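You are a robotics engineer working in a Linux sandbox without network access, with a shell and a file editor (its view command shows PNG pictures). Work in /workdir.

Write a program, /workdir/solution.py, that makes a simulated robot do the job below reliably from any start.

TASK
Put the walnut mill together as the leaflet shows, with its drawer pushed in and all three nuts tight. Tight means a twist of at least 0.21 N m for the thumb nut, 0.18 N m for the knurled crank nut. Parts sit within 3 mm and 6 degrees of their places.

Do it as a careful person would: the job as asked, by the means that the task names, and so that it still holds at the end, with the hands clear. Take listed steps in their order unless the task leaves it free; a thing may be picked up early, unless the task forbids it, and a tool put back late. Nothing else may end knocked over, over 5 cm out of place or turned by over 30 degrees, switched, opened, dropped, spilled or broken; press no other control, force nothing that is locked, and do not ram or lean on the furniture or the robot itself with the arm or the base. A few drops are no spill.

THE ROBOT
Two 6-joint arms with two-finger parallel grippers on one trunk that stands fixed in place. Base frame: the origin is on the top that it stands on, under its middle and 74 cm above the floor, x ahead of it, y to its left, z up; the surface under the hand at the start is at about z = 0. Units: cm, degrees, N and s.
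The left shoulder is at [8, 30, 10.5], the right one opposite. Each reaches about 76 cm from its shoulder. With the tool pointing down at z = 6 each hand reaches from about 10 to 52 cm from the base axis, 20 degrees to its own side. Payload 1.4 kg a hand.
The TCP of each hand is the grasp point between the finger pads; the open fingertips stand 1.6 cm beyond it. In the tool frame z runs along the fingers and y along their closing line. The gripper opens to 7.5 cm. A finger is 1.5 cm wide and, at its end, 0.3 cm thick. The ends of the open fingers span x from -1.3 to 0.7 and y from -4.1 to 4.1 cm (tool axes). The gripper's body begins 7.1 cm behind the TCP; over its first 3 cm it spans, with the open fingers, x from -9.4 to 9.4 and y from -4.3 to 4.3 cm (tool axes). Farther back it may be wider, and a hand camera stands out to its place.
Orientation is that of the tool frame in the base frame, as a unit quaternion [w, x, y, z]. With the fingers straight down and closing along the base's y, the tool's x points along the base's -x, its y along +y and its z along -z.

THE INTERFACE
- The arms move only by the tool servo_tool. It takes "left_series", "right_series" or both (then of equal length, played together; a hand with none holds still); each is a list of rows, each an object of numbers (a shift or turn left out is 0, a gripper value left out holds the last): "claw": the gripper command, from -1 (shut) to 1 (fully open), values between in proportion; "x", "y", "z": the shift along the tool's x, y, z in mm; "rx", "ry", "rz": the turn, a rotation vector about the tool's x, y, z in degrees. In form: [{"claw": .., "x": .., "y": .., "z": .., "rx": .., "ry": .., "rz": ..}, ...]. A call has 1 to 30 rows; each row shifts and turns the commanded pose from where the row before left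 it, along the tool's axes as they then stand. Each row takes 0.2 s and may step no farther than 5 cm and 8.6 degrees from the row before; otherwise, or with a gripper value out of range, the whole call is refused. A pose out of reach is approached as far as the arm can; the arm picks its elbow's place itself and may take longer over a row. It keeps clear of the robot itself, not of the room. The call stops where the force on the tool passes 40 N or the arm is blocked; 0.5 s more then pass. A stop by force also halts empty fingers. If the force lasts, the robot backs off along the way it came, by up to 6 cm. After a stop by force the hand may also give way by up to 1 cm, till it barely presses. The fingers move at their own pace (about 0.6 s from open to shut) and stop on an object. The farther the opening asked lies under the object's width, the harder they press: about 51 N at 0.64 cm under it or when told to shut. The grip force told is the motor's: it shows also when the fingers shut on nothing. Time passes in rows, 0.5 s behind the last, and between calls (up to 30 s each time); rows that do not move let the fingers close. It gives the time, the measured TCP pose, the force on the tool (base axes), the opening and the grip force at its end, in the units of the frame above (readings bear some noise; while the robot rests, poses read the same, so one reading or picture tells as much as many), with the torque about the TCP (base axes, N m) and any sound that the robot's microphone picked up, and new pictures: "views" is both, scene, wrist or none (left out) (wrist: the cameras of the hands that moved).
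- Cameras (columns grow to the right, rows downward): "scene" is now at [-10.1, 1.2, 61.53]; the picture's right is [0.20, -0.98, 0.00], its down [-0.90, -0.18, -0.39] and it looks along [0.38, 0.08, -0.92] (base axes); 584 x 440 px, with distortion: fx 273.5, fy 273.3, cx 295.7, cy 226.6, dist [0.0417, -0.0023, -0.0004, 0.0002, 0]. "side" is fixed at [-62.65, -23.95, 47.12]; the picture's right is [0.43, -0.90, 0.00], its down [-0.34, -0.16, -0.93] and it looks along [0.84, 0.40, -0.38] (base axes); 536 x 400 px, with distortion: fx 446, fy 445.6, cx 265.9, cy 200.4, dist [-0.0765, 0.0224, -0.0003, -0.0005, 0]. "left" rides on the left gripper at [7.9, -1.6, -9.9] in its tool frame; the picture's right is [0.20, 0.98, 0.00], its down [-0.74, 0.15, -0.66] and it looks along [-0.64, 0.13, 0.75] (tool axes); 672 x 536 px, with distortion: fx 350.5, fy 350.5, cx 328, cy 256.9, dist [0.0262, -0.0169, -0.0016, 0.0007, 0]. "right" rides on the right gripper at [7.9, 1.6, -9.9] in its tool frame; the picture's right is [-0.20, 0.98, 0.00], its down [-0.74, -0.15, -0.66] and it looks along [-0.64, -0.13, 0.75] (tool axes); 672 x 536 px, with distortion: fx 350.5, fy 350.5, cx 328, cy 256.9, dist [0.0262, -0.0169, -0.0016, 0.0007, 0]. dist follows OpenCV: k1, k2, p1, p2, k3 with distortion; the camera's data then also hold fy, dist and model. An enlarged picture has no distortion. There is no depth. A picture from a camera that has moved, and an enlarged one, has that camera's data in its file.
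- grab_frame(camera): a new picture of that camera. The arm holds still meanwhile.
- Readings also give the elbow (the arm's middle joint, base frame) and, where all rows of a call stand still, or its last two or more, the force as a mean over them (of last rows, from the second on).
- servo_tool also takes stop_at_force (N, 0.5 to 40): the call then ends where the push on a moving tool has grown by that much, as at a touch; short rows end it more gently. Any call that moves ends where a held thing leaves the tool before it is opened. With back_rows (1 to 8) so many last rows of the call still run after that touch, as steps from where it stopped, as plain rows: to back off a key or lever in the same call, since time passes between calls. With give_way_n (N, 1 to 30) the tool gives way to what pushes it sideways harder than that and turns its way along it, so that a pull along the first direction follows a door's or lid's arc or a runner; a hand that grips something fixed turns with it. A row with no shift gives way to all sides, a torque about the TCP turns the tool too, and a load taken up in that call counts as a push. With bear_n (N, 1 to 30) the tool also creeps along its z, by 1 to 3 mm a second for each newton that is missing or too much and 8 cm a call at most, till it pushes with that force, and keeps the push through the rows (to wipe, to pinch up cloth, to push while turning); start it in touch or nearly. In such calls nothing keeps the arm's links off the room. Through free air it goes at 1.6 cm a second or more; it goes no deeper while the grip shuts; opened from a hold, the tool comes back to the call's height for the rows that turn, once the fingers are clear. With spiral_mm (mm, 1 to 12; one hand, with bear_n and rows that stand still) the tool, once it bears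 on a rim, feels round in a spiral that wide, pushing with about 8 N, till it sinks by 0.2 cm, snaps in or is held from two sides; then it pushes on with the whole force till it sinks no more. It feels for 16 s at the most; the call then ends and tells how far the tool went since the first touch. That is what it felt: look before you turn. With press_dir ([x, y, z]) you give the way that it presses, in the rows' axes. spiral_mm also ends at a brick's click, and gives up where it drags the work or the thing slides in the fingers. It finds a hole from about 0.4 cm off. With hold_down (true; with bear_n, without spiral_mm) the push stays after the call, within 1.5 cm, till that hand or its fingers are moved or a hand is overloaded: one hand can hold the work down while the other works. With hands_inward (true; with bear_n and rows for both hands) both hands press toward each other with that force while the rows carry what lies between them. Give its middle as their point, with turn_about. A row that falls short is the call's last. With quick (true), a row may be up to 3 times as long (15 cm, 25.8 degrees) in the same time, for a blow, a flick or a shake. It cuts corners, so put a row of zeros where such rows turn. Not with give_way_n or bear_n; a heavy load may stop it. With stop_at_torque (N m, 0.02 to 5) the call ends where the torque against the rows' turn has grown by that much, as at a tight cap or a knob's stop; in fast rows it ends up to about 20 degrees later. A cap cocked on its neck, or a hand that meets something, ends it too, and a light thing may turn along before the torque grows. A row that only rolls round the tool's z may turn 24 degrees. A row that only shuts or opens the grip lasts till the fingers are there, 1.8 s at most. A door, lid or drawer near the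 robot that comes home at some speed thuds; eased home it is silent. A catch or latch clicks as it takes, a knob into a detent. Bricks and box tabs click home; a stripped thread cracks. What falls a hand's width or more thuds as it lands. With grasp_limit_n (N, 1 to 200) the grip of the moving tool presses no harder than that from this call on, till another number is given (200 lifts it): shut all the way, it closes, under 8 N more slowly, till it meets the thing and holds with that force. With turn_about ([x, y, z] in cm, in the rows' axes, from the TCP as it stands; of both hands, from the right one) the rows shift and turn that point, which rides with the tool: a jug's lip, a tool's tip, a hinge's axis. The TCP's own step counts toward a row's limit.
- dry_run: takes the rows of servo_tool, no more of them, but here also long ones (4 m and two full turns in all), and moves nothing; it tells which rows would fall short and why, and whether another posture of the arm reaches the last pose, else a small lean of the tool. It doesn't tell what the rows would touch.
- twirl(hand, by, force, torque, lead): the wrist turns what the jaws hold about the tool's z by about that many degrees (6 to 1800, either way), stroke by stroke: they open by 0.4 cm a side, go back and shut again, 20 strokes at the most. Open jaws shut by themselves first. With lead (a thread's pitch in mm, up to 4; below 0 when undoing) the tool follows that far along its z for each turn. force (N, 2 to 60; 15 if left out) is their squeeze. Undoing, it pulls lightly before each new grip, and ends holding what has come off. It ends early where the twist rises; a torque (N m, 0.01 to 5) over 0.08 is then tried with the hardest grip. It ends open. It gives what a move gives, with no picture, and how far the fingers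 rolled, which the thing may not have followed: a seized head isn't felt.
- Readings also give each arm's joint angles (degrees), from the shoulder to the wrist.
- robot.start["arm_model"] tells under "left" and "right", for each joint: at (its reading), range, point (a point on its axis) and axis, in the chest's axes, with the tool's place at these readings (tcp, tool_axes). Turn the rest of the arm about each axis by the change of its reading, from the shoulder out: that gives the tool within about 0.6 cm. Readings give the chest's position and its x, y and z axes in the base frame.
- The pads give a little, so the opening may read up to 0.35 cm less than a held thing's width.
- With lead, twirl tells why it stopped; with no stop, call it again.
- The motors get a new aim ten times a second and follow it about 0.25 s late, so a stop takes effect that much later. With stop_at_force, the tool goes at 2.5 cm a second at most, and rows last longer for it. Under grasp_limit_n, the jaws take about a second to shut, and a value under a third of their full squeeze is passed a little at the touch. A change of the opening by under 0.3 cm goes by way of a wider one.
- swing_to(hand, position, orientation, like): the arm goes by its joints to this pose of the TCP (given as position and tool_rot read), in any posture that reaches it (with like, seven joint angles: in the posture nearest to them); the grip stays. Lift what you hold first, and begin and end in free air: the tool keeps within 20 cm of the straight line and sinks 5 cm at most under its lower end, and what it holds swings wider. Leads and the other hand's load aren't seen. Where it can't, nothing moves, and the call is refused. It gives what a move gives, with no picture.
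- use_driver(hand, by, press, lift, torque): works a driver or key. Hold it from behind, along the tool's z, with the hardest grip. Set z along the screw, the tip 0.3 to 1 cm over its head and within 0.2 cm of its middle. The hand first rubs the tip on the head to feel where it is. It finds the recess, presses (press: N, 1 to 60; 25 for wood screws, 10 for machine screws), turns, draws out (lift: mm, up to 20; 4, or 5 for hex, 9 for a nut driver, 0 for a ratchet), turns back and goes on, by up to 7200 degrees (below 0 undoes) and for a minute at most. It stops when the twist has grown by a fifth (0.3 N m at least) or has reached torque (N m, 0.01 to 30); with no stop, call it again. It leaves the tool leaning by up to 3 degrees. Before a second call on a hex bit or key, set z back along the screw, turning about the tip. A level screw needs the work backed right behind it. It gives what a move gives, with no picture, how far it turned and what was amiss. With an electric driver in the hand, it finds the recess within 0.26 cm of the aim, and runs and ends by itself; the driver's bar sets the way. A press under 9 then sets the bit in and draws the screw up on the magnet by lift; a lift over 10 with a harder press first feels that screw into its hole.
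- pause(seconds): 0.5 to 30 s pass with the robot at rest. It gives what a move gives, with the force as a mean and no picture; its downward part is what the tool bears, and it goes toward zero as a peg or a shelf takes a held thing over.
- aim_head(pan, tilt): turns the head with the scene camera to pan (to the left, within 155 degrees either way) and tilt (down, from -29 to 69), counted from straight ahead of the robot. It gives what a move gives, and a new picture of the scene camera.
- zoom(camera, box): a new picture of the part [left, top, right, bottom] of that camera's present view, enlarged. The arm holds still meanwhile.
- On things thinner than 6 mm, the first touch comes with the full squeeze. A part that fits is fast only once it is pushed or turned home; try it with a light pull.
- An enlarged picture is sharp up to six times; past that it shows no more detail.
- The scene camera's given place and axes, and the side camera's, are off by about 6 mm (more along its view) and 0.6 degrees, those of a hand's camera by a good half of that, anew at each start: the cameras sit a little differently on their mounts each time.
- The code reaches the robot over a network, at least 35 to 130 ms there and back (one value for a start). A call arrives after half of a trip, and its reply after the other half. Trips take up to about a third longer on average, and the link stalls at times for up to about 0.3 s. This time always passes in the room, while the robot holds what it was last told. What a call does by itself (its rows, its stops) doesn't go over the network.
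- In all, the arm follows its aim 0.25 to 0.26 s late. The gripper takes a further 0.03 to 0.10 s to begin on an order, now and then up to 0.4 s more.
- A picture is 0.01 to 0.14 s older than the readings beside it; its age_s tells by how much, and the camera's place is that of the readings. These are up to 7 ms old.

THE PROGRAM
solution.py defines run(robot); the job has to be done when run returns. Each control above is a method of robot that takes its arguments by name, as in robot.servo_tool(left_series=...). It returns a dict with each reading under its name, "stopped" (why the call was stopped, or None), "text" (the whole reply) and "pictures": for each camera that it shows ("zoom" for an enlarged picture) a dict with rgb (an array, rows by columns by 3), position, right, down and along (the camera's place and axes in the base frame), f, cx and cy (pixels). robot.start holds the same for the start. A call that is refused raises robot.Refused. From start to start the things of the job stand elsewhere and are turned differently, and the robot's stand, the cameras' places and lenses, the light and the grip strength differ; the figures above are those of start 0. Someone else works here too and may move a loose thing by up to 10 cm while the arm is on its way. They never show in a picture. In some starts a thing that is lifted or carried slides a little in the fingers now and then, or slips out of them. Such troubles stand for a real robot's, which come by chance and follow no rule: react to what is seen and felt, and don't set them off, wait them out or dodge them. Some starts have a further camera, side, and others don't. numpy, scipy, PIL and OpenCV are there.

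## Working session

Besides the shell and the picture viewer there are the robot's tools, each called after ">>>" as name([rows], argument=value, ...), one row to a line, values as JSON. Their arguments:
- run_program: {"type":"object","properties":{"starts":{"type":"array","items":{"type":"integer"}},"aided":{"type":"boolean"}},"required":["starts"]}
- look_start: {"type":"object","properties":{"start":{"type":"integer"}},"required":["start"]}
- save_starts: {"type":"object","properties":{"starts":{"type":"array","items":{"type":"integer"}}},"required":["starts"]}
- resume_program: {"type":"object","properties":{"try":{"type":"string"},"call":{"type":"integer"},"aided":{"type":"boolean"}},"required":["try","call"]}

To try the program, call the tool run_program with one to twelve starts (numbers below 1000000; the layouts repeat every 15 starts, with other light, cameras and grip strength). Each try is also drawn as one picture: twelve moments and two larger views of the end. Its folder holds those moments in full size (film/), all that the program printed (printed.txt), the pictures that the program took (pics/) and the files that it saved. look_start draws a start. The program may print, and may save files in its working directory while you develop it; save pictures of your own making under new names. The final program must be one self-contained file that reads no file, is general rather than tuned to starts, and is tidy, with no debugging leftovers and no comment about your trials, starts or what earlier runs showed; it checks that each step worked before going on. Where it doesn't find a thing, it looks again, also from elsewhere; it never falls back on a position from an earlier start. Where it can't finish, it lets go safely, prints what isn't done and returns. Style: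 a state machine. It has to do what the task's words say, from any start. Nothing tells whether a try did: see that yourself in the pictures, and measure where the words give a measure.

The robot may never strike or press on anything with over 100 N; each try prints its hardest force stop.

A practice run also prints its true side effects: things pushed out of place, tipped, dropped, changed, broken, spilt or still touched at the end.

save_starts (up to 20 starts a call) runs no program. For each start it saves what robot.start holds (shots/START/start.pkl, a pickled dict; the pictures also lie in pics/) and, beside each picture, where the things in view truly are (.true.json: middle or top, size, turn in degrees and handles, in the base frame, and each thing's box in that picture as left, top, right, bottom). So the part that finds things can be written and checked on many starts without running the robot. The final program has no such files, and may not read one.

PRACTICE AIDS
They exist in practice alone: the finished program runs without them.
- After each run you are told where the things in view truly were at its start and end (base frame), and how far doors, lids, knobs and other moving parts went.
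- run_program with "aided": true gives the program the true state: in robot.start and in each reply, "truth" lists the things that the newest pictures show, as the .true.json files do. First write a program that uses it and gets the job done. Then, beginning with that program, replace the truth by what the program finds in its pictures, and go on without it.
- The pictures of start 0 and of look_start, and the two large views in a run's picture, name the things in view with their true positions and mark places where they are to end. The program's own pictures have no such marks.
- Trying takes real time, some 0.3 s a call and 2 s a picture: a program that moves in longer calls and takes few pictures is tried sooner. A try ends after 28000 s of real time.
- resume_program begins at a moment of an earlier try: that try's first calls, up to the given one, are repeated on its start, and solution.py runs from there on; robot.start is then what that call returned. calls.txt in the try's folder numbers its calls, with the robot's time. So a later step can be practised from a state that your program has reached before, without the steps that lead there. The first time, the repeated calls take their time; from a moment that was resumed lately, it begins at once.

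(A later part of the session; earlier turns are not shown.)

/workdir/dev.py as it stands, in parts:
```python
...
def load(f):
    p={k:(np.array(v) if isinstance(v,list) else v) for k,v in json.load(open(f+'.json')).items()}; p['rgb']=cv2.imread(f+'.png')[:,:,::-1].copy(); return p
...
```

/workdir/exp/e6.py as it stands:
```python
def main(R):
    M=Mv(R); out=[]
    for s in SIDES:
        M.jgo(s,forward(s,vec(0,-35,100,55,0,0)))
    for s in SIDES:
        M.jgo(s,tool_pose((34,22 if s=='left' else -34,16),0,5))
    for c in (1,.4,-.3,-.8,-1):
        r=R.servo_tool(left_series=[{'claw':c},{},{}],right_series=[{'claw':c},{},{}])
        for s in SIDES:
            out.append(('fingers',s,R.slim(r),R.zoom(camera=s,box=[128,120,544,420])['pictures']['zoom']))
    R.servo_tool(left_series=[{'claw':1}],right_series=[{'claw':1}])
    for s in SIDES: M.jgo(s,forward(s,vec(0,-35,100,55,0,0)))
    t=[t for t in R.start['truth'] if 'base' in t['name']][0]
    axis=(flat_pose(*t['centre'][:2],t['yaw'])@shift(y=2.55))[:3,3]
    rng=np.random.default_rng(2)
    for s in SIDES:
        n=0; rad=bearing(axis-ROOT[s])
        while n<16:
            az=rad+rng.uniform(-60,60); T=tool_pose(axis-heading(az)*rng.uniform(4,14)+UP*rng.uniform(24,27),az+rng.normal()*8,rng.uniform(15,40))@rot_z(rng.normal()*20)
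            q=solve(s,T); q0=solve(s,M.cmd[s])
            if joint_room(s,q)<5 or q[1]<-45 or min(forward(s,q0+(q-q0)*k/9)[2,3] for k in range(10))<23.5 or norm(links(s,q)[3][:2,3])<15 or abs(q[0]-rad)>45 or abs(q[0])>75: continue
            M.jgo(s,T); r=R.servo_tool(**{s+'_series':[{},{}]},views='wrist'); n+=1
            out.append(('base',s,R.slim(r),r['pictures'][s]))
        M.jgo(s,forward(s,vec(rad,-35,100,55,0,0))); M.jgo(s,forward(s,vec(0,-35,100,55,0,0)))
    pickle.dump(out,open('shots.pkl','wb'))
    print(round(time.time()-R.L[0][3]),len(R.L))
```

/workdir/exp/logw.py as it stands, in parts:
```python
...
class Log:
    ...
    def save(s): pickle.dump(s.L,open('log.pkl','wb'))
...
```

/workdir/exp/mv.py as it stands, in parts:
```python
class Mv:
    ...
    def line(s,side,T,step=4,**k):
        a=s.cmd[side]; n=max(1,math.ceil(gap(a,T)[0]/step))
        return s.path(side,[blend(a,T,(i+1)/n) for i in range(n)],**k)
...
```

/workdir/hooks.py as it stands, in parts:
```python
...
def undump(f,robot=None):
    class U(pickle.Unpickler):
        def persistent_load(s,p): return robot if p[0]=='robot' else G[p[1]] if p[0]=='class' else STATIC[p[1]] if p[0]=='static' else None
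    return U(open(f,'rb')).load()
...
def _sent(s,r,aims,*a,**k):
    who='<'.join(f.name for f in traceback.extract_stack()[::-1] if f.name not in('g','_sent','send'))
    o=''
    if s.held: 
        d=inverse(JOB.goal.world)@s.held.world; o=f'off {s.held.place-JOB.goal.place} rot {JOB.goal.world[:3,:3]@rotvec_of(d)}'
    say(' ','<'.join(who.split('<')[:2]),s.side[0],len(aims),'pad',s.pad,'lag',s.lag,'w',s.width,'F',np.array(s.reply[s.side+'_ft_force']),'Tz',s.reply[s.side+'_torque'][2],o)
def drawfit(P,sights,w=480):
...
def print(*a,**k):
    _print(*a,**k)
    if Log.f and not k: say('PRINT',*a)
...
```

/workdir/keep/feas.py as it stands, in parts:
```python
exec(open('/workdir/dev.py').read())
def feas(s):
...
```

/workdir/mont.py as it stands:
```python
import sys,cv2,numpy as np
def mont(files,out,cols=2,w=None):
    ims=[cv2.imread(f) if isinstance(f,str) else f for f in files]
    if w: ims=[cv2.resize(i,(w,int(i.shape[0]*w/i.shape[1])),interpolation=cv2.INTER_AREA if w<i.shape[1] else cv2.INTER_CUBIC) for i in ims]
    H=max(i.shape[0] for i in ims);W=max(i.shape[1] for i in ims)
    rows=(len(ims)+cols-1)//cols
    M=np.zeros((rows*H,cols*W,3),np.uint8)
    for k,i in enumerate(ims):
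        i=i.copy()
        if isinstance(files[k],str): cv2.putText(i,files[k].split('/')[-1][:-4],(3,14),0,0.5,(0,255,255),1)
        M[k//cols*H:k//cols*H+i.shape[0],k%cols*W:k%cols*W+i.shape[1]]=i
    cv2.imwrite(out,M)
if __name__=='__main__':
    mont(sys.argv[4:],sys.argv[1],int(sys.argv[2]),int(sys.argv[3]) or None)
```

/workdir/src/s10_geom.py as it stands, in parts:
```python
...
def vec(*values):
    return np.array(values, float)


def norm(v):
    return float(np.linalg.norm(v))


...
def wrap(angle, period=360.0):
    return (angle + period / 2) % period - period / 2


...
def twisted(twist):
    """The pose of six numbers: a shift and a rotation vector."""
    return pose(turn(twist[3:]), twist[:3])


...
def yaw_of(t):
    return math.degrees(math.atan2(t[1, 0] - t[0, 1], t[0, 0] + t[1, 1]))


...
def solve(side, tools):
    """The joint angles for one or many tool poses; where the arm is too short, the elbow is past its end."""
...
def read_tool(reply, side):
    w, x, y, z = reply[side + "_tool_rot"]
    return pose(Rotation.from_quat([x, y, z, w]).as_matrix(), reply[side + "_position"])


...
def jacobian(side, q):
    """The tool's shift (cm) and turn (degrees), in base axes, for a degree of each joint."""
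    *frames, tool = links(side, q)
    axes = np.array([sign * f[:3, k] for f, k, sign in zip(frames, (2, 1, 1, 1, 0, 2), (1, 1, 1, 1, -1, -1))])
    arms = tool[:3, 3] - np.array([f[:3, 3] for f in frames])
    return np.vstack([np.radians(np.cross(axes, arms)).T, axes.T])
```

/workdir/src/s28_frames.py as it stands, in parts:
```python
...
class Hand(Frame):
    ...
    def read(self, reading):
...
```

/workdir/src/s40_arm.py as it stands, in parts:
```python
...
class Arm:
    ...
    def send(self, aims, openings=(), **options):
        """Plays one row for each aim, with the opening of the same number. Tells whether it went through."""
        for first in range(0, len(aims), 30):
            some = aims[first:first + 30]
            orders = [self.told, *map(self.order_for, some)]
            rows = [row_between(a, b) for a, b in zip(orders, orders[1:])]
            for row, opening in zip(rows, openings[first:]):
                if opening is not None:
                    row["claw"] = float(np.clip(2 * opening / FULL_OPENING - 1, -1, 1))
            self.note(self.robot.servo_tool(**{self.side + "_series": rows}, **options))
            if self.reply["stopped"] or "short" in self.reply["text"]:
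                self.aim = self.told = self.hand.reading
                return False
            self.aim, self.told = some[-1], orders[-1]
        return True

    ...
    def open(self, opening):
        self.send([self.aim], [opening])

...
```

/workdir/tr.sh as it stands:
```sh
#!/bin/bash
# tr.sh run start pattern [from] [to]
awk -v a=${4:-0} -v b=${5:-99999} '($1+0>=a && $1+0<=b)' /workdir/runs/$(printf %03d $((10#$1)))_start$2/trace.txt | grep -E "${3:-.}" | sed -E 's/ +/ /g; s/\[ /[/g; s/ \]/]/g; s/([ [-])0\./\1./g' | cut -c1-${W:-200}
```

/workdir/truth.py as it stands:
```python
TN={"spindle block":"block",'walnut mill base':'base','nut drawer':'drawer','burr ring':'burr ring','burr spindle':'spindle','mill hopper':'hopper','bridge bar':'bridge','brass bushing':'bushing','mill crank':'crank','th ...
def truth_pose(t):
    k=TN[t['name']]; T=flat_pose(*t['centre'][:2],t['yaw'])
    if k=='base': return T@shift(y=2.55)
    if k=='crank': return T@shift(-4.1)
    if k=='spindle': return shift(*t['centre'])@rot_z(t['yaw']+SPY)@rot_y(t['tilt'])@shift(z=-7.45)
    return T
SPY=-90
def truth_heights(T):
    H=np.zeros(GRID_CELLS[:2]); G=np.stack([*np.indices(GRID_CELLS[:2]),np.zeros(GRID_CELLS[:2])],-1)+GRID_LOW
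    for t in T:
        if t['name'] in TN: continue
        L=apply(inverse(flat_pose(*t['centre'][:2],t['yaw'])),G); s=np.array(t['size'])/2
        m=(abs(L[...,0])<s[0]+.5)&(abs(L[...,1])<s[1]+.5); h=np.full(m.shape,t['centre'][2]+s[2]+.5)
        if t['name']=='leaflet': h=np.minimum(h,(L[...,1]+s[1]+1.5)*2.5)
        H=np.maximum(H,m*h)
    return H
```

```bash
cd /workdir; python3 mont.py /tmp/m.jpg 1 1440 runs/018_start22/look/0264.jpg runs/018_start22/look/0291.jpg; ls runs/018_start22/pics | sed -n 1,400p | tr '\n' ' ' | cut -c1-1500;  W=190 ./tr.sh 18 22 '.' 390 449 | sed -E 's/ pad \[[^]]*\]//; s/ w [0-9.]+//; s/Tz [-0-9.]+//; s/ F \[[^]]*\]//' | grep -v 'move<settle'
```

```text
000_left.json 000_left.png 000_right.json 000_right.png 000_scene.json 000_scene.png 000_side.json 000_side.png 002_zoom.json 002_zoom.png 004_zoom.json 004_zoom.png 006_zoom.json 006_zoom.png 008_zoom.json 008_zoom.png 009_scene.json 009_scene.png 013_scene.json 013_scene.png 014_zoom.json 014_zoom.png 017_zoom.json 017_zoom.png 018_zoom.json 018_zoom.png 019_left.json 019_left.png 021_zoom.json 021_zoom.png 022_zoom.json 022_zoom.png 027_zoom.json 027_zoom.png 028_zoom.json 028_zoom.png 033_zoom.json 033_zoom.png 034_zoom.json 034_zoom.png 035_zoom.json 035_zoom.png 037_left.json 037_left.png 038_zoom.json 038_zoom.png 041_zoom.json 041_zoom.png 042_zoom.json 042_zoom.png 043_zoom.json 043_zoom.png 052_zoom.json 052_zoom.png 053_zoom.json 053_zoom.png 054_zoom.json 054_zoom.png 071_zoom.json 071_zoom.png 072_zoom.json 072_zoom.png 073_zoom.json 073_zoom.png 090_zoom.json 090_zoom.png 091_zoom.json 091_zoom.png 092_zoom.json 092_zoom.png 094_zoom.json 094_zoom.png 095_zoom.json 095_zoom.png 096_zoom.json 096_zoom.png 106_zoom.json 106_zoom.png 107_zoom.json 107_zoom.png 108_left.json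 108_left.png 109_zoom.json 109_zoom.png 113_zoom.json 113_zoom.png 114_zoom.json 114_zoom.png 115_left.json 115_left.png 118_zoom.json 118_zoom.png 119_zoom.json 119_zoom.png 130_zoom.json 130_zoom.png 131_left.json 131_left.png 137_zoom.json 137_zoom.png 138_zoom.json 138_zoom.png 139_left.json 139_left.png 140_zoom.json 140_zoom.png 146_zoom.json 146_zoom.png 147_left.json 147_left.png 148_zoo
390 LOOK True 1 bridge=0.91 .8/0.9 dhand [-.18 -.04 -.06] dlocal [-. -.01 -.03 -.05 .03 -.25] true-est [.08 .12 -.06] tilt 3/2.9
390 STATE insert bridge t=802 cpu=64 
391 move<travel l 18 lag [.24 -.27 .41]  off [.38 -.15 8.41] rot [-.18 -.32 .01]
392 move<travel r 16 lag [-.14 -.12 .17]  
393 LOOK True 1 base=0.80 .8 dhand [.07 -.07 -.03] dlocal [-.11 -.06 . . . -.48] true-est [-.13 .04 -.03] tilt 0/0.0
397 LOOK True 4 bridge=0.00 .0/0.0/0.0/0.0 dhand [. .07 -.05] dlocal [-.01 . . -.15 .01 .07] true-est [-.07 -. -.15] tilt 0/0.7
398 move<pass_gate l 6 lag [-.07 .07 .04]  off [.35 .99 6.43] rot [.04 .04 .38]
399 move<pass_gate l 3 lag [-.08 .01 .1]  off [.34 .93 5.94] rot [.04 -.35 -.11]
400 press<pass_gate l 7 lag [-.01 .1 .11]  off [.41 1.01 5.05] rot [-.08 -.05 .08]
401 move<pass_gate l 3 lag [.05 .13 -.04]  off [.41 .94 4.21] rot [.03 .3 -.02]
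404 LOOK True 1 bridge=0.91 base=0.82 .9/0.9/0.9 dhand [.07 -.01 -.12] dlocal [-.03 . .03 -.23 .08 .06] true-est [-.06 -.01 -.12] tilt 1/0.6
406 press<pass_gate l 6 lag [-.08 -.06 .14]  off [.29 .73 3.49] rot [.04 -.06 -.1]
407 move<pass_gate l 1 lag [-.09 -.04 -.01]  off [.26 .72 3.55] rot [.09 .04 -.22]
408 press<pass_gate l 6 lag [.04 -.02 .28]  off [.39 .72 2.94] rot [-.01 -.16 -.11]
409 press<rub l 26 lag [.19 -.26 .42]  off [.34 .83 2.99] rot [-.67 -1.16 -1.01]
410 press<pass_gate l 2 lag [-.02 .11 .61]  off [.35 .84 3.] rot [-.59 -1.13 -.37]
411 move<pass_gate l 4 lag [.05 .15 .44]  off [.06 .08 3.59] rot [-.67 -1. -.31]
414 LOOK True 1 bridge=0.90 base=0.80 .8/0.9/0.9 dhand [.07 .07 -.01] dlocal [-. .01 -. -.1 .12 .14] true-est [-.11 -.03 -.07] tilt 1/1.1
420 press<pass_gate l 6 lag [.48 -.29 .79]  off [.5 -.36 3.23] rot [-.79 -1.66 .03]
421 press<rub l 26 lag [.32 -.14 .37]  off [.12 .15 3.24] rot [-.62 -.91 -.8]
422 press<pass_gate l 4 lag [.48 -.18 1.]  off [.5 -.27 3.19] rot [-1.44 -1.74 -.38]
423 move<pass_gate l 4 lag [-.32 .03 -.29]  off [-.03 .82 3.25] rot [.11 .73 1.29]
425 press<pass_gate l 5 lag [.12 -.15 .33]  off [.43 .63 2.96] rot [-.46 -.46 1.29]
426 press<rub l 26 lag [.41 -.26 .41]  off [.52 .86 3.01] rot [-.89 -.74 .71]
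427 press<pass_gate l 2 lag [.22 .11 .65]  off [.54 .87 3.03] rot [-.6 -.92 1.28]
428 move<pass_gate l 4 lag [.2 .17 .12]  off [.53 .83 3.5] rot [.09 -.26 -1.02]
430 press<pass_gate l 7 lag [.07 -.05 .5]  off [.41 .61 2.97] rot [-.51 -.61 -1.42]
431 press<rub l 26 lag [.2 -.51 .4]  off [.33 .5 3.01] rot [-1.4 -.61 -3.15]
432 press<pass_gate l 3 lag [-.03 -.19 .79]  off [.31 .45 3.01] rot [-1.46 -.8 -2.66]
433 move<pass_gate l 4 lag [-.12 -.05 -.14]  off [-.2 -.1 3.02] rot [-.33 .34 -.95]
435 press<pass_gate l 5 lag [.02 -.1 -.27]  off [-.07 -.14 2.2] rot [.39 .45 .1]
436 move<pass_gate l 4 lag [-.03 -.14 -.3]  off [-.03 -.13 1.2] rot [.38 .45 .1]
437 move<pass_gate l 1 lag [-.05 -.06 .07]  off [-.05 -.06 1.02] rot [.06 -.32 .04]
440 LOOK True 4 bridge=0.00 .0/0.0/0.0 dhand [.08 . -.13] dlocal [.01 . -.03 -.11 .38 .12] true-est [-.14 .02 .04] tilt 1/0.1
442 press<pass_gate l 6 lag [.01 .02 -.02]  off [. .02 .04] rot [-.03 -.01 .1]
443 press<lower l 4 lag [.01 .06 .76]  off [.01 .04 .07] rot [-.65 -.82 .21]
444 relax<let_go l 4 lag [.08 -.04 .32]  
445 move<let_go l 7 lag [.17 .02 .42]  
449 LOOK True 1 bridge=0.84 base=0.78 .8/0.9/0.9/0.8 dhand [.14 .06 .02] dlocal [-.03 -.09 -.07 -.96 .98 -.32] true-est [-.18 .06 .] tilt 0/1.1
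449 STATE choose bridge t=936 cpu=71 
449 STATE advance bridge t=936 cpu=71 
449 STATE choose bushing t=936 cpu=71 
449 STATE fetch bushing t=941 cpu=75 bushing left cost 2.5 final True q [-2. -10. 143. 10. 17. 21.] -> [-27. 11. 83. 54. 26. 36.]
```

View /tmp/m.jpg

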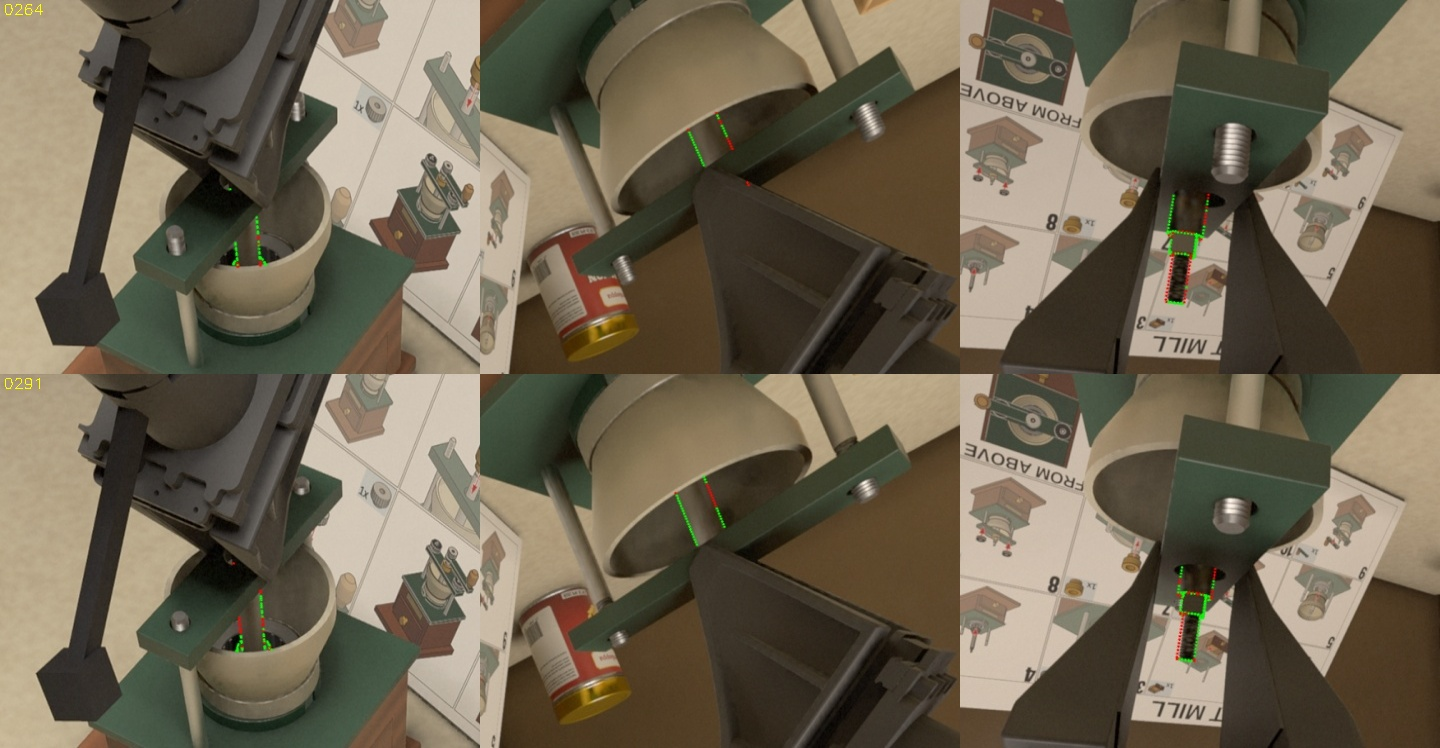

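```bash
cd /workdir; cat > /tmp/k.py <<'E'
exec(open('/workdir/dev.py').read())
D=[]
for run in sorted(glob.glob('runs/01[78]_start*/log.pkl')):
    L=pickle.load(open(run,'rb')); told={}
    for n,name,k,r in L:
        if name!='servo_tool': continue
        side='left' if 'left_series' in k else 'right'; rd=read_tool(r,side)
        if side not in told: told[side]=rd; continue
        T=told[side]; last=0
        for row in k[side+'_series']:
            tw=vec(row['x']/10,row['y']/10,row['z']/10,row['rx'],row['ry'],row['rz']); T=T@twisted(tw); last=norm(tw[:3])
        if r['stopped'] or 'short' in r['text']: told[side]=rd; break
        told[side]=T
        q=solve(side,rd); dq=solve(side,T)-q; J=jacobian(side,q)
        tau=np.degrees(J[:3]).T@np.array(r[side+'_ft_force'])/100+J[3:].T@np.array(r[side+'_torque'])
        D.append((*dq,*tau,last,n))
D=np.array(D); np.save('/tmp/k.npy',D); print(len(D))
ims=[]
for j in range(6):
    x,y=D[:,j],D[:,6+j]; im=np.full((400,480,3),255,np.uint8); sx=np.percentile(abs(x),99.5)*1.3; sy=np.percentile(abs(y),99.5)*1.3
    cv2.line(im,(240,0),(240,400),(200,200,200)); cv2.line(im,(0,200),(480,200),(200,200,200))
    for a,b in zip(x,y): cv2.circle(im,(int(240+a/sx*240),int(200-b/sy*200)),1,(0,0,0),-1)
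    m=abs(x)>np.percentile(abs(x),93); k=-np.linalg.lstsq(np.c_[np.radians(x[m]),np.sign(x[m])],y[m],rcond=None)[0]
    cv2.putText(im,f'j{j} dq+-{sx:.2f} tau+-{sy:.2f} K={k[0]:.1f} f={k[1]:.2f}',(4,18),0,.5,(0,0,255)); ims.append(im)
cv2.imwrite('/tmp/k.png',np.vstack([np.hstack(ims[:3]),np.hstack(ims[3:])]))
E
python3 /tmp/k.py
```

```text
2129
```

View /tmp/k.png

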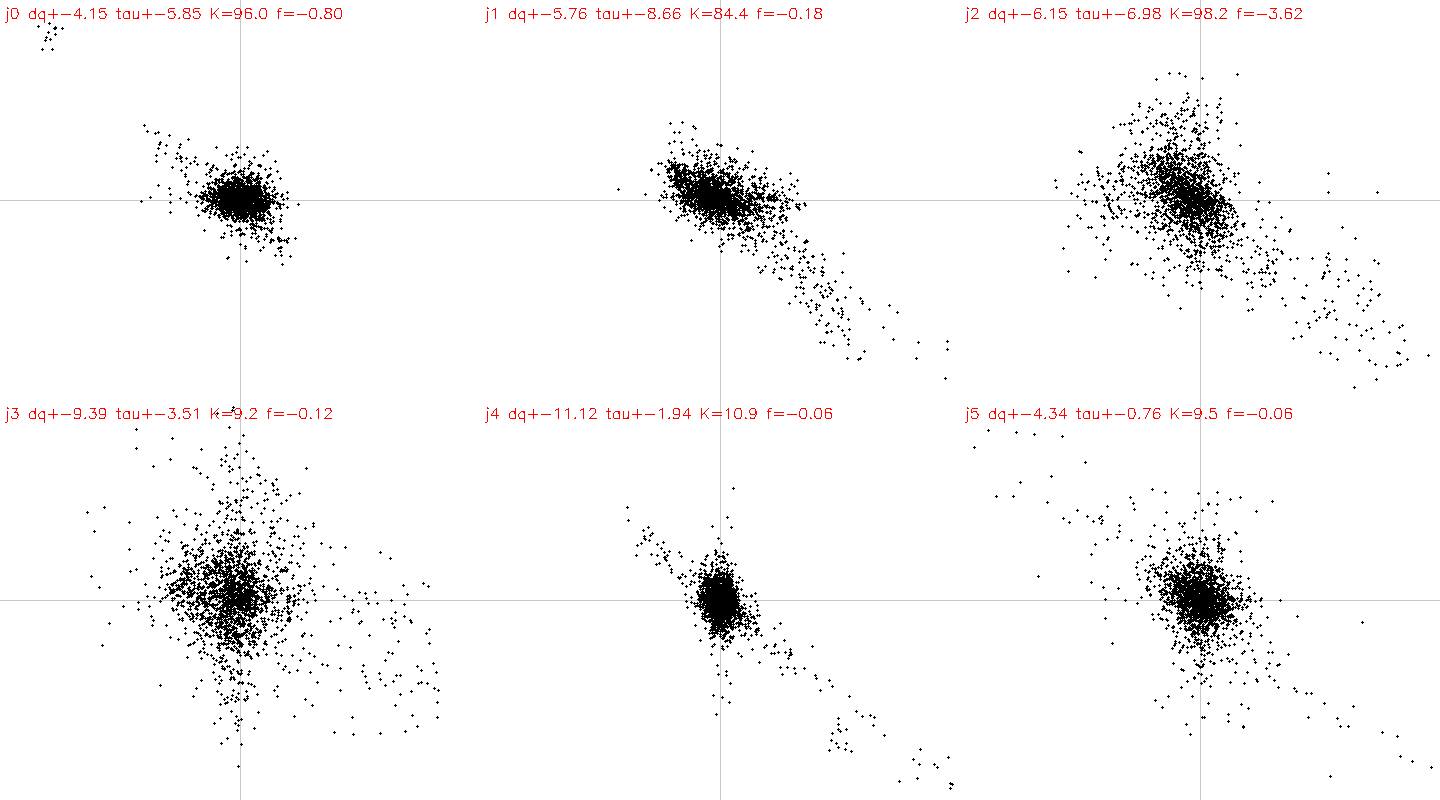

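```bash
cd /workdir; cat > /tmp/y.py <<'E'
exec(open('/workdir/dev.py').read())
for run in sorted(glob.glob('runs/018_start2*')):
    L={n:r for n,name,k,r in pickle.load(open(run+'/log.pkl','rb'))}
    fs=sorted(glob.glob(run+'/look/*.pkl')); out={}
    for f in fs:
        n=int(f[-8:-4]); s,pictures,needed,a,k=undump(f); b=needed[-1]
        if not isinstance(b.parent,Hand) or len(needed)<2: continue
        T={}
        for m in range(n-len(pictures)+1,n+1):
            for t in L[m].get('truth',[]): T[TN.get(t['name'])]=t
        if b.kind.name not in T or 'base' not in T: continue
        t,tb=T[b.kind.name],T['base']
        d=(t['centre']-b.middle)-(tb['centre']-s.mill.middle); dy=wrap(t['yaw']-yaw_of(b.world)-(tb['yaw']-yaw_of(s.mill.world)),180)
        out.setdefault(b.kind.name,[]).append(f'{n}:{d[0]*100:.0f},{d[1]*100:.0f},{d[2]*100:.0f}'+('' if b.kind.round else f'/{dy:.1f}'))
    print(run)
    for k,v in out.items(): print('  ',k,' '.join(v))
print(t)
E
python3 /tmp/y.py
```

```text
runs/018_start21
   burr ring 66:-7,8,-6/0.9 71:1,-5,7/-0.0 80:3,5,1/0.3 97:0,-4,-5/0.3 116:-1,15,-5/-0.3 120:-10,-11,2/-0.2
   spindle 193:2,-6,-23 202:-20,-7,-23 207:-1,4,-13 215:7,1,-13 219:19,-4,-15 236:12,-1,-8 246:-18,15,-18 266:-8,11,-11 282:17,0,-3
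   hopper 315:-1,8,-5 323:11,12,-16
runs/018_start22
   burr ring 33:32,38,-15/-0.6 38:7,10,-7/-0.9 47:7,4,2/-0.8 62:-2,-7,2/-3.8 77:17,10,-6/-3.0 81:19,0,-4/1.0
   spindle 119:16,11,-30 126:17,13,-6 132:-7,-6,-0
   hopper 166:47,17,-16 174:12,-3,-22
   bridge 243:16,-4,-9/-0.3 250:2,-2,-15/-0.3 257:5,-6,-1/-0.2 264:12,8,-14/0.3 276:18,2,-5/-0.5 291:5,-9,-9/-1.1 312:11,-9,-12/-0.2 333:6,-14,-5/-0.3 397:7,4,-18/-0.5 404:15,5,-19/0.0 414:12,9,-6/0.3 440:12,4,-10/-0.0
   bushing 471:13,18,-7 476:12,10,-13 481:-1,-9,-2 492:5,6,-2
runs/018_start25
   drawer 60:-18,-11,4/0.6 66:1,28,15/0.3 82:-11,29,95/-0.4 86:-4,3,4/-0.4 90:-15,-4,9/0.3 94:-3,2,4/0.1 118:-37,-38,1/2.3 122:-14,-11,20/0.2 143:-5,8,-4/-0.7 164:-15,-7,0/0.4 168:-18,-5,21/0.1 172:-15,-8,17/-0.2 176:-20,-13,24/-0.3 187:-7,-39,2/-0.8
   burr ring 241:2,-13,3/-0.4 246:-1,3,-5/-0.3 256:-6,9,-3/0.2
   spindle 292:-2,-1,-11 299:4,7,-7 305:3,-0,-10
runs/018_start29
   burr ring 34:-5,-16,-6/-1.1 39:-5,-1,-22/-4.2
   spindle 103:-53,13,-82 108:15,-25,-4 113:2,-1,-14 123:-4,3,-2 139:21,-8,-6
   hopper 199:29,45,7 208:3,12,-21 215:2,32,-24 218:12,13,-13
{'name': 'mill hopper', 'centre': [20.5, 20.4, 15.4], 'size': [8.6, 8.6, 5.4], 'yaw': -10.0, 'tilt': 1, 'foot_top_z': [12.6, 18.2]}
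```

```bash
cd /workdir; W=190 ./tr.sh 18 25 '.' 40 125 | sed -E 's/ pad \[[^]]*\]//; s/ w [0-9.]+//; s/Tz [-0-9.]+//; s/ F \[[^]]*\]//' | grep -v 'move<settle'; python3 mont.py /tmp/m.jpg 1 1440 runs/018_start25/look/0066.jpg runs/018_start25/look/0094.jpg
```

```text
41 LOOK True 1 drawer=0.81 base=0.76 .9/0.7 dhand [-.08 -.18 -.02] dlocal [.02 -. . -. . .02] true-est [.26 .07 .05] tilt 0/0.0
42 move<reach l 6 lag [-.06 .02 .24]  
44 LOOK True 1 drawer=0.78 base=0.69 .9/0.7 dhand [-.12 .03 -.05] dlocal [-. -.01 -. -. -. .03] true-est [.25 .07 .05] tilt 0/0.0
45 move<reach l 3 lag [.2 -.13 .53]  
51 shut<grasp l 2 lag [-.34 .16 .53]  
52 move<fetch l 6 lag [-.25 -.1 -.53]  off [-18.31 -13.77 3.] rot [.16 1.05 28.44]
54 LOOK True 1 drawer=0.76 base=0.67 .8/0.7 dhand [-.02 -.04 -.03] dlocal [.19 .47 .04 .73 .18 -.21] true-est [.26 .1 -.09] tilt 2/1.7
54 STATE insert drawer t=78 cpu=9 
55 move<travel l 25 lag [.05 -.19 1.01]  off [11.49 -6.4 3.75] rot [-.42 -.31 -.45]
56 move<travel r 22 lag [-.03 -.18 .02]  
57 LOOK True 1 base=0.83 .8 dhand [.23 -.75 -.53] dlocal [. -.07 . . . .12] true-est [.1 -.1 -.03] tilt 0/0.0
60 LOOK True 4 drawer=0.71 .7/0.8/0.6 dhand [-. -.17 .] dlocal [.03 .02 .03 -.44 -.21 .1] true-est [-.06 -.09 -.03] tilt 1/1.1
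61 move<pass_gate l 8 lag [-.01 .46 1.06]  off [9.97 -5.01 1.3] rot [.41 -.87 .49]
62 move<pass_gate l 3 lag [-.01 .47 1.06]  off [9.97 -5. 1.3] rot [.41 -.86 .5]
63 move<pass_gate l 4 lag [.48 .22 .93]  off [10.01 -5.02 1.11] rot [.06 -1.62 .74]
66 LOOK True 4 drawer=0.62 .7/0.6/0.6 dhand [.16 .29 .06] dlocal [.01 -.02 .02 -.3 -.03 .04] true-est [-.08 -.1 .04] tilt 2/1.9
67 move<pass_gate l 4 lag [.58 .59 .94]  off [10.1 -4.65 1.14] rot [.41 -1.7 .66]
68 move<pass_gate l 3 lag [.57 .58 .94]  off [10.09 -4.67 1.14] rot [.42 -1.71 .66]
69 move<pass_gate l 4 lag [.29 .18 .87]  off [9.8 -5.04 1.09] rot [.33 -1.1 .08]
75 press<pass_gate l 9 lag [.73 -.01 .34]  off [9.47 -4.82 .54] rot [.32 -1.54 .33]
76 press<rub l 26 lag [.33 .41 -.09]  off [9.45 -4.31 .59] rot [1.53 -.65 -.2]
77 press<pass_gate l 3 lag [.98 .33 .2]  off [9.53 -4.27 .44] rot [1.27 -1.75 -.09]
78 move<pass_gate l 4 lag [.38 .14 -1.49]  off [9.87 -4.81 -1.09] rot [2.42 .43 -1.51]
79 move<pass_gate l 3 lag [.37 .11 -1.49]  off [9.86 -4.84 -1.09] rot [2.42 .43 -1.61]
82 LOOK True 7 drawer=0.67 .7/0.7/0.6 dhand [.21 .22 .09] dlocal [-.07 .5 .71 8.32 1.9 -.74] true-est [-.13 -.07 .13] tilt 10/10.0
83 move<pass_gate l 4 lag [.02 .5 -.31]  off [9.49 -4.51 .01] rot [1.44 .23 -1.56]
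86 LOOK True 4 drawer=0.65 .8/0.6/0.6 dhand [.08 -.02 -.07] dlocal [. . -.02 -.25 .75 -.59] true-est [-.12 -.09 .11] tilt 1/0.9
87 move<pass_gate l 3 lag [.02 .45 -.36]  off [9.49 -4.56 -.04] rot [.98 .33 -1.3]
90 LOOK True 4 drawer=0.67 .8/0.6/0.6 dhand [.02 . -.01] dlocal [. -.01 -.02 -.37 .26 -.19] true-est [-.16 -.15 .09] tilt 0/0.6
91 move<pass_gate l 3 lag [-.05 .46 -.28]  off [9.39 -4.63 .01] rot [.86 -.05 -.12]
94 LOOK True 4 drawer=0.65 .8/0.6/0.6 dhand [.03 .01 -.03] dlocal [.01 -.01 -.01 -.1 .28 -.37] true-est [-.07 -.09 .06] tilt 0/0.5
100 press<pass_gate l 5 lag [.4 -.52 -.22]  off [9.08 -5.25 -.01] rot [-.59 -.09 -.74]
101 press<rub l 26 lag [-.01 -.67 -.6]  off [8.97 -5.37 -.02] rot [-.99 .61 -1.15]
102 press<pass_gate l 3 lag [.52 -.81 -.22]  off [9.02 -5.44 -.1] rot [-1.49 -.52 -1.17]
103 move<pass_gate l 4 lag [-.57 -.33 -.4]  off [8.92 -5.57 -.01] rot [-1.01 1.25 .06]
104 move<pass_gate l 3 lag [-.49 -.36 -.39]  off [8.94 -5.68 .01] rot [-.94 1.27 1.57]
105 move<pass_gate l 3 lag [-.49 -.36 -.35]  off [8.94 -5.7 .05] rot [-.9 1.15 1.82]
106 move<pass_gate l 3 lag [-.47 -.36 -.32]  off [8.97 -5.69 .08] rot [-.75 1.11 1.84]
112 press<pass_gate l 5 lag [.36 -.47 .06]  off [9.09 -5.37 .36] rot [-.9 -.31 1.59]
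113 press<rub l 26 lag [.11 -.48 -.24]  off [9.17 -5.29 .41] rot [-1.1 -.41 .5]
114 press<pass_gate l 3 lag [.62 -.57 .19]  off [9.19 -5.31 .45] rot [-1.09 -.68 .65]
115 move<pass_gate l 4 lag [-.33 -.04 -.03]  off [9.22 -5.38 .25] rot [-.6 .42 -.26]
118 LOOK True 4 drawer=0.64 .8/0.6/0.6 dhand [-.1 -.21 -.17] dlocal [-.09 -.09 -.09 -.84 -.94 1.69] true-est [-.24 -.1 .25] tilt 1/0.9
119 move<pass_gate l 3 lag [.34 -.23 -.21]  off [10. -5.44 .06] rot [-.13 -.19 -2.17]
122 LOOK True 4 drawer=0.68 .9/0.7/0.6 dhand [.03 -.01 -.04] dlocal [.01 -.05 -.02 -.61 -.29 .3] true-est [-.2 -.18 .23] tilt 1/0.9
```

View /tmp/m.jpg

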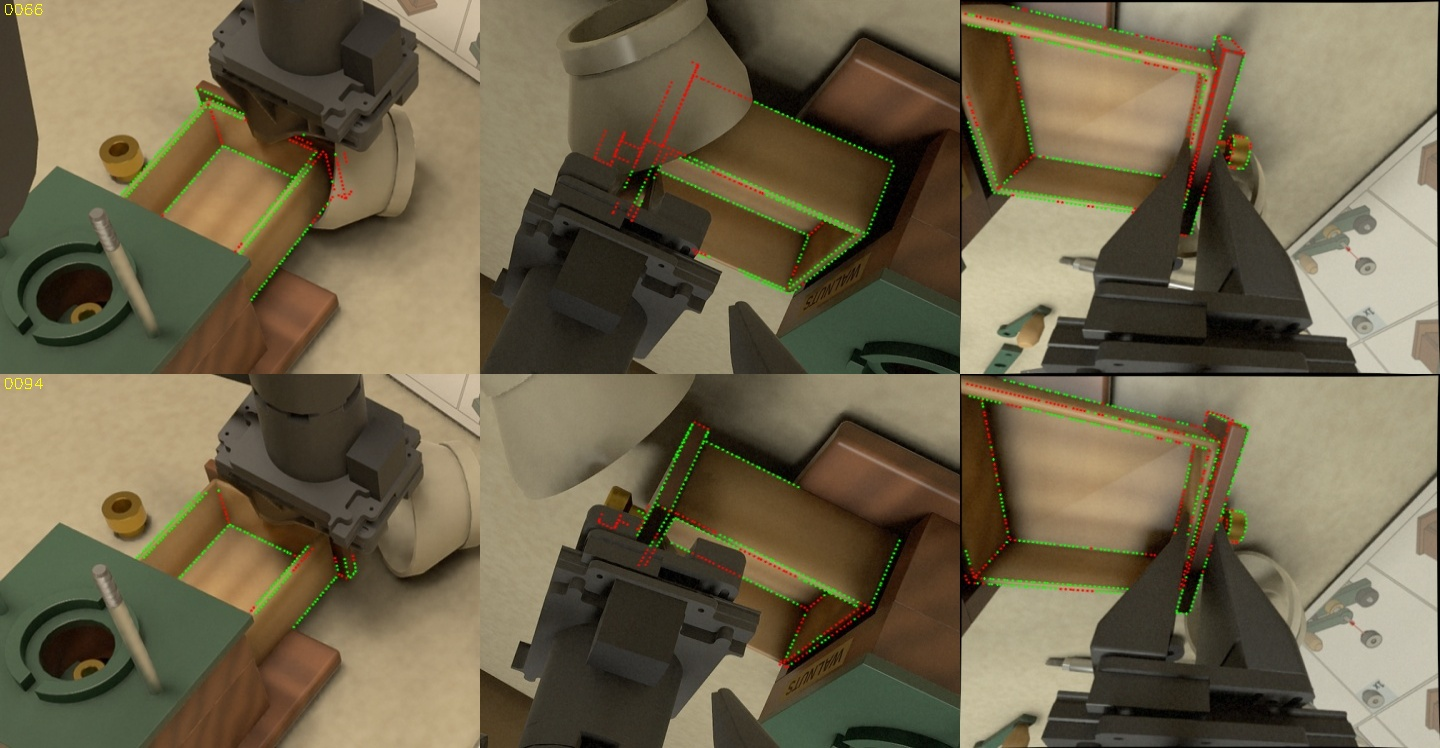

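```bash
cd /workdir; W=230 ./tr.sh 18 22 '.' 505 546 | sed -E 's/Tz [-0-9.]+//; s/ F \[[^]]*\]//' | grep -v 'move<settle'; cat > /tmp/y.py <<'E'
exec(open('/workdir/dev.py').read())
st=pickle.load(open('shots/7/start.pkl','rb')); print([j['range'] for j in st['arm_model']['right']['joints']] if 'joints' in st['arm_model']['right'] else st['arm_model']['right'].keys())
L={n:(k,r) for n,name,k,r in pickle.load(open('runs/018_start22/log.pkl','rb'))}
for n in (519,539): print(L[n][1]['text'][:900]); print(L[n][1]['right_joint angles'])
T=read_tool(L[516][1],'right')
for row in L[519][0]['right_series']:
    T=T@twisted(vec(row['x']/10,row['y']/10,row['z']/10,row['rx'],row['ry'],row['rz'])); print(solve('right',T).round(),T[:3,3].round())
E
python3 /tmp/y.py
```

```text
505 LOOK True 1 bushing=0.81 base=0.74 .8/0.8/0.8/0.8 dhand [. -.09 -.06] dlocal [-.09 .11 -.06 -.42 .96 -.02] true-est [-.13 .03 .02] tilt 0/0.5
505 STATE choose bushing t=1049 cpu=84 
505 STATE advance bushing t=1049 cpu=84 
505 STATE choose thumb nut t=1049 cpu=84 
505 STATE fetch crank t=1055 cpu=89 crank right cost 2.7 final True w 2.6 pad [-. . .92] q [93. -28. 156. 25. 30. 43.] -> [44. 25. 60. 55. -9. -9.]
506 move<travel l 21 pad [30.42 38.82 31.91] lag [-.04 -.13 .08] w 5.18  
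507 move<travel r 17 pad [9.62 -9.83 6.57] lag [-.08 .04 .09] w 5.18  
510 LOOK True 4 crank=0.60 .9/0.4/0.7 dhand [-.14 -.02 -.04] dlocal [.09 -.01 . . . .48] true-est [.03 .03 .] tilt 0/0.0
511 move<reach r 6 pad [11.07 -8.76 2.72] lag [.15 .05 .09] w 5.18  
513 LOOK True 4 crank=0.56 .8/0.4 dhand [-.06 -.05 -.01] dlocal [.02 -.01 . . . .17] true-est [.02 .01 .] tilt 0/0.0
514 move<reach r 3 pad [11.36 -8.39 1.] lag [-.04 -.03 .09] w 5.18  
515 shut<grasp r 2 pad [11.35 -8.2 1.07] lag [-.01 .19 .05] w 2.43  
516 move<fetch r 6 pad [11.2 -8.59 5.34] lag [-.16 -.4 -.69] w 2.43  off [-29.57 -14.53 -14.99] rot [-1.59 -.55 -12.71]
518 LOOK True 1 crank=0.76 base=0.57 .8/0.7 dhand [.01 -.03 .03] dlocal [.15 .1 .01 .03 -.87 .38] true-est [.1 .02 -.07] tilt 1/0.9
518 STATE insert crank t=1078 cpu=91 
519 !! right hand out of reach, approached as far as the arm can: row 22 (row 22: joint 4 at its end (1 is at the shoulder); short by .7 cm and .0 degrees)
519 move<travel r 26 pad [38.48 6.58 27.09] lag [. . .] w 2.43  off [-2.29 .9 6.77] rot [2.71 -1.3 -1.25]
519 PRINT insert: the right arm was stopped on its way
519 STATE recover crank t=1084 cpu=92 
519 STATE unload crank t=1084 cpu=92 
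520 relax<unload r 4 pad [38.58 6.66 26.6] lag [.08 .08 -.47] w 2.43  off [-2.2 .97 6.28] rot [2.34 -.8 -1.29]
523 LOOK True 4 crank=0.74 .8/0.7/0.7 dhand [.34 .15 .51] dlocal [.38 -.19 -.14 .1 -.43 .57] true-est [-.36 -.14 -.02] tilt 2/2.8
523 STATE set_down crank t=1089 cpu=93 
524 move<travel r 25 pad [17.41 -13.11 5.94] lag [-.61 -.95 .09] w 2.43  off [-.69 -1.13 4.72] rot [-2.06 2.21 -.1]
527 LOOK True 4 crank=0.70 .8/0.6/0.6 dhand [.09 .51 .12] dlocal [-.44 .2 .14 .21 .62 -.54] true-est [.05 -.02 -.02] tilt 3/3.3
528 move<set_down r 5 pad [17.91 -11.82 2.53] lag [-.11 -.22 -.02] w 2.43  off [-.1 -.26 1.46] rot [.04 -.1 -.13]
530 LOOK True 1 crank=0.75 .8/0.7 dhand [.02 -.03 .07] dlocal [-.05 .02 .02 -.07 .24 -.23] true-est [.06 .02 -.13] tilt 1/0.4
531 move<set_down r 3 pad [17.98 -11.49 1.31] lag [-.02 .03 .07] w 2.43  off [-.03 .02 .27] rot [.12 -.11 .01]
532 press<set_down r 3 pad [18. -11.44 1.14] lag [.01 .08 .4] w 2.43  off [-.01 .08 .1] rot [.29 -.06 -.06]
533 relax<let_go r 4 pad [17.96 -11.36 1.11] lag [-.04 .09 -.03] w 5.22  
534 move<let_go r 7 pad [18.78 -13.36 6.48] lag [.18 .09 -.21] w 5.22  
536 LOOK True 4 crank=0.71 .9/0.5 dhand [-.01 .13 -.01] dlocal [.05 -. . . . -.24] true-est [.1 .05 .] tilt 0/0.0
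536 STATE recover crank t=1109 cpu=95 
536 STATE survey crank t=1109 cpu=95 
538 move<travel r 36 pad [31.61 -37.54 31.97] lag [1.08 1.05 .4] w 5.22  
539 move<travel r 3 pad [31.61 -37.54 31.98] lag [1.08 1.05 .41] w 5.22  
539 PRINT survey: the right arm was stopped on its way
539 STATE recover crank t=1116 cpu=95 
539 STATE survey crank t=1116 cpu=95 
540 move<travel r 4 pad [30.56 -39.02 32.] lag [-.03 -.08 .22] w 5.22  
541 TRUTH [('walnut mill base', [41.8, 8.0, 9.4], 150.0, 0), ('nut drawer', [43.7, 35.6, 2.3], -153.0, 0), ('burr ring', [40.6, 5.9, 10.8], -30.0, 0), ('burr spindle', [40.6, 5.8, 14.1], 69.0, 1), ('mill hopper', [40.6, 5.8, 13.3]
541 STATE choose crank t=1118 cpu=95 
541 STATE fetch crank t=1123 cpu=100 crank left cost 5.6 final True w 2.52 pad [8.25 -. 3.] q [-60. 8. 124. 28. 47. 64.] -> [-56. 16. 72. 57. -37. -40.]
543 move<travel l 36 pad [15.98 -2.19 8.49] lag [.17 .13 .11] w 5.18  
546 LOOK False 4 crank=0.25 .2/0.3/0.3 dhand [-.01 -.02 .04] dlocal [. . . . . .] true-est [-3.1 -3. .] tilt 0/0.0
546 PRINT fetch: the crank is not where it was
546 STATE recover crank t=1136 cpu=102 
546 PRINT until 8 1136
dict_keys(['at', 'range', 'point', 'axis', 'slides', 'tcp', 'tool_axes'])
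clock: 727.0
left_position: [29.76, 38.78, 32.36]
left_tool_rot: [0.496, -0.142, 0.851, 0.093]
left_ft_force: [0.1, -0.9, 0.5]
left_torque: [0.0, 0.02, -0.04]
left_gripper_width: 5.18
left_finger_force: 0.0
left_joint angles: [-20.1, -34.9, 0.0, 99.8, 54.5, 90.0, -1.1]
left_elbow: [-6.29, 25.5, 32.2]
right_position: [39.05, 4.54, 26.29]
right_tool_rot: [0.271, -0.408, 0.857, 0.16]
right_ft_force: [-1.8, -1.8, 1.4]
right_torque: [0.01, -0.06, -0.04]
right_gripper_width: 2.43
right_finger_force: 60.5
right_joint angles: [44.2, 42.5, 0.0, 14.8, 86.6, 82.9, -4.4]
right_elbow: [20.2, -16.19, 30.01]
right hand out of reach, approached as far as the arm can: row 22 (row 22: joint 4 at its end (1 is at the shoulder); short by 0.7 cm and 0.0 degrees)
right joints allow a turn about the tool's z of: [120.0, -110.0]
chest position: [-0.02, 0.01, 10.51]
chest axes: [[1.0, 0.0, 0.0], [0.0, 1.0, 0.0],
[44.2, 42.5, 0.0, 14.8, 86.6, 82.9, -4.4]
clock: 755.2
left_position: [29.75, 38.8, 32.34]
left_tool_rot: [0.496, -0.142, 0.851, 0.093]
left_ft_force: [0.6, -0.5, 0.3]
left_mean force: [0.59, -0.08, 0.62]
left_torque: [0.02, 0.01, 0.02]
left_gripper_width: 5.18
left_finger_force: 0.1
left_joint angles: [-20.1, -34.9, 0.0, 99.9, 54.4, 90.0, -1.1]
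left_elbow: [-6.3, 25.5, 32.11]
right_position: [31.93, -36.74, 30.12]
right_tool_rot: [0.444, 0.151, 0.873, -0.134]
right_ft_force: [-0.5, -0.2, -0.5]
right_mean force: [0.02, -0.25, -1.0]
right_torque: [-0.02, 0.03, 0.0]
right_gripper_width: 5.22
right_finger_force: 0.1
right_joint angles: [-4.4, -28.8, 0.0, 99.0, 56.6, 108.0, 6.1]
right_elbow: [-4.71, -29.21, 33.59]
right joints allow a turn about the tool's z of: [120.0, -130.0]
chest position: [-0.02, 0.01, 10.51]
chest axes: [[1.0, 0.0, 0.0], [0.0, 1.0, 0.0], [0.0, 0.0, 1.0]]
head pan, tilt: [0.1, 59.9]
[-4.4, -28.8, 0.0, 99.0, 56.6, 108.0, 6.1]
[ 82. -31. 145.  39.  24.  34.] [ 14. -10.   6.]
[ 81. -29. 143.  40.  24.  33.] [ 14. -10.   7.]
[ 80. -27. 140.  41.  23.  32.] [14. -9.  7.]
[ 79. -25. 136.  42.  22.  31.] [14. -8.  8.]
[ 78. -23. 132.  44.  21.  30.] [15. -7.  9.]
[ 77. -20. 128.  45.  20.  29.] [15. -6. 11.]
[ 75. -17. 122.  47.  18.  27.] [16. -5. 12.]
[ 73. -13. 116.  50.  17.  25.] [17. -3. 13.]
[ 71.  -9. 110.  52.  15.  23.] [18. -2. 15.]
[ 69.  -5. 103.  54.  13.  21.] [20. -1. 16.]
[66. -0. 95. 57. 11. 18.] [21.  1. 18.]
[64.  4. 88. 60.  9. 15.] [23.  2. 19.]
[61.  9. 80. 63.  7. 13.] [25.  3. 20.]
[59. 13. 72. 65.  5. 10.] [27.  4. 21.]
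[56. 18. 65. 68.  3.  7.] [29.  4. 22.]
[54. 22. 57. 70.  1.  5.] [31.  5. 22.]
[52. 26. 50. 73. -1.  3.] [33.  5. 23.]
[50. 30. 44. 75. -3.  0.] [35.  5. 23.]
[48. 33. 37. 78. -4. -1.] [36.  5. 24.]
[46. 37. 31. 81. -5. -3.] [38.  5. 24.]
[45. 41. 22. 84. -6. -4.] [39.  5. 24.]
[44. 46. 14. 88. -7. -6.] [40.  5. 24.]
[43. 46. 14. 88. -8. -7.] [40.  4. 24.]
[42. 46. 14. 87. -8. -7.] [41.  4. 24.]
[42. 46. 14. 87. -8. -8.] [41.  4. 24.]
[42. 46. 14. 87. -9. -8.] [41.  4. 24.]
```

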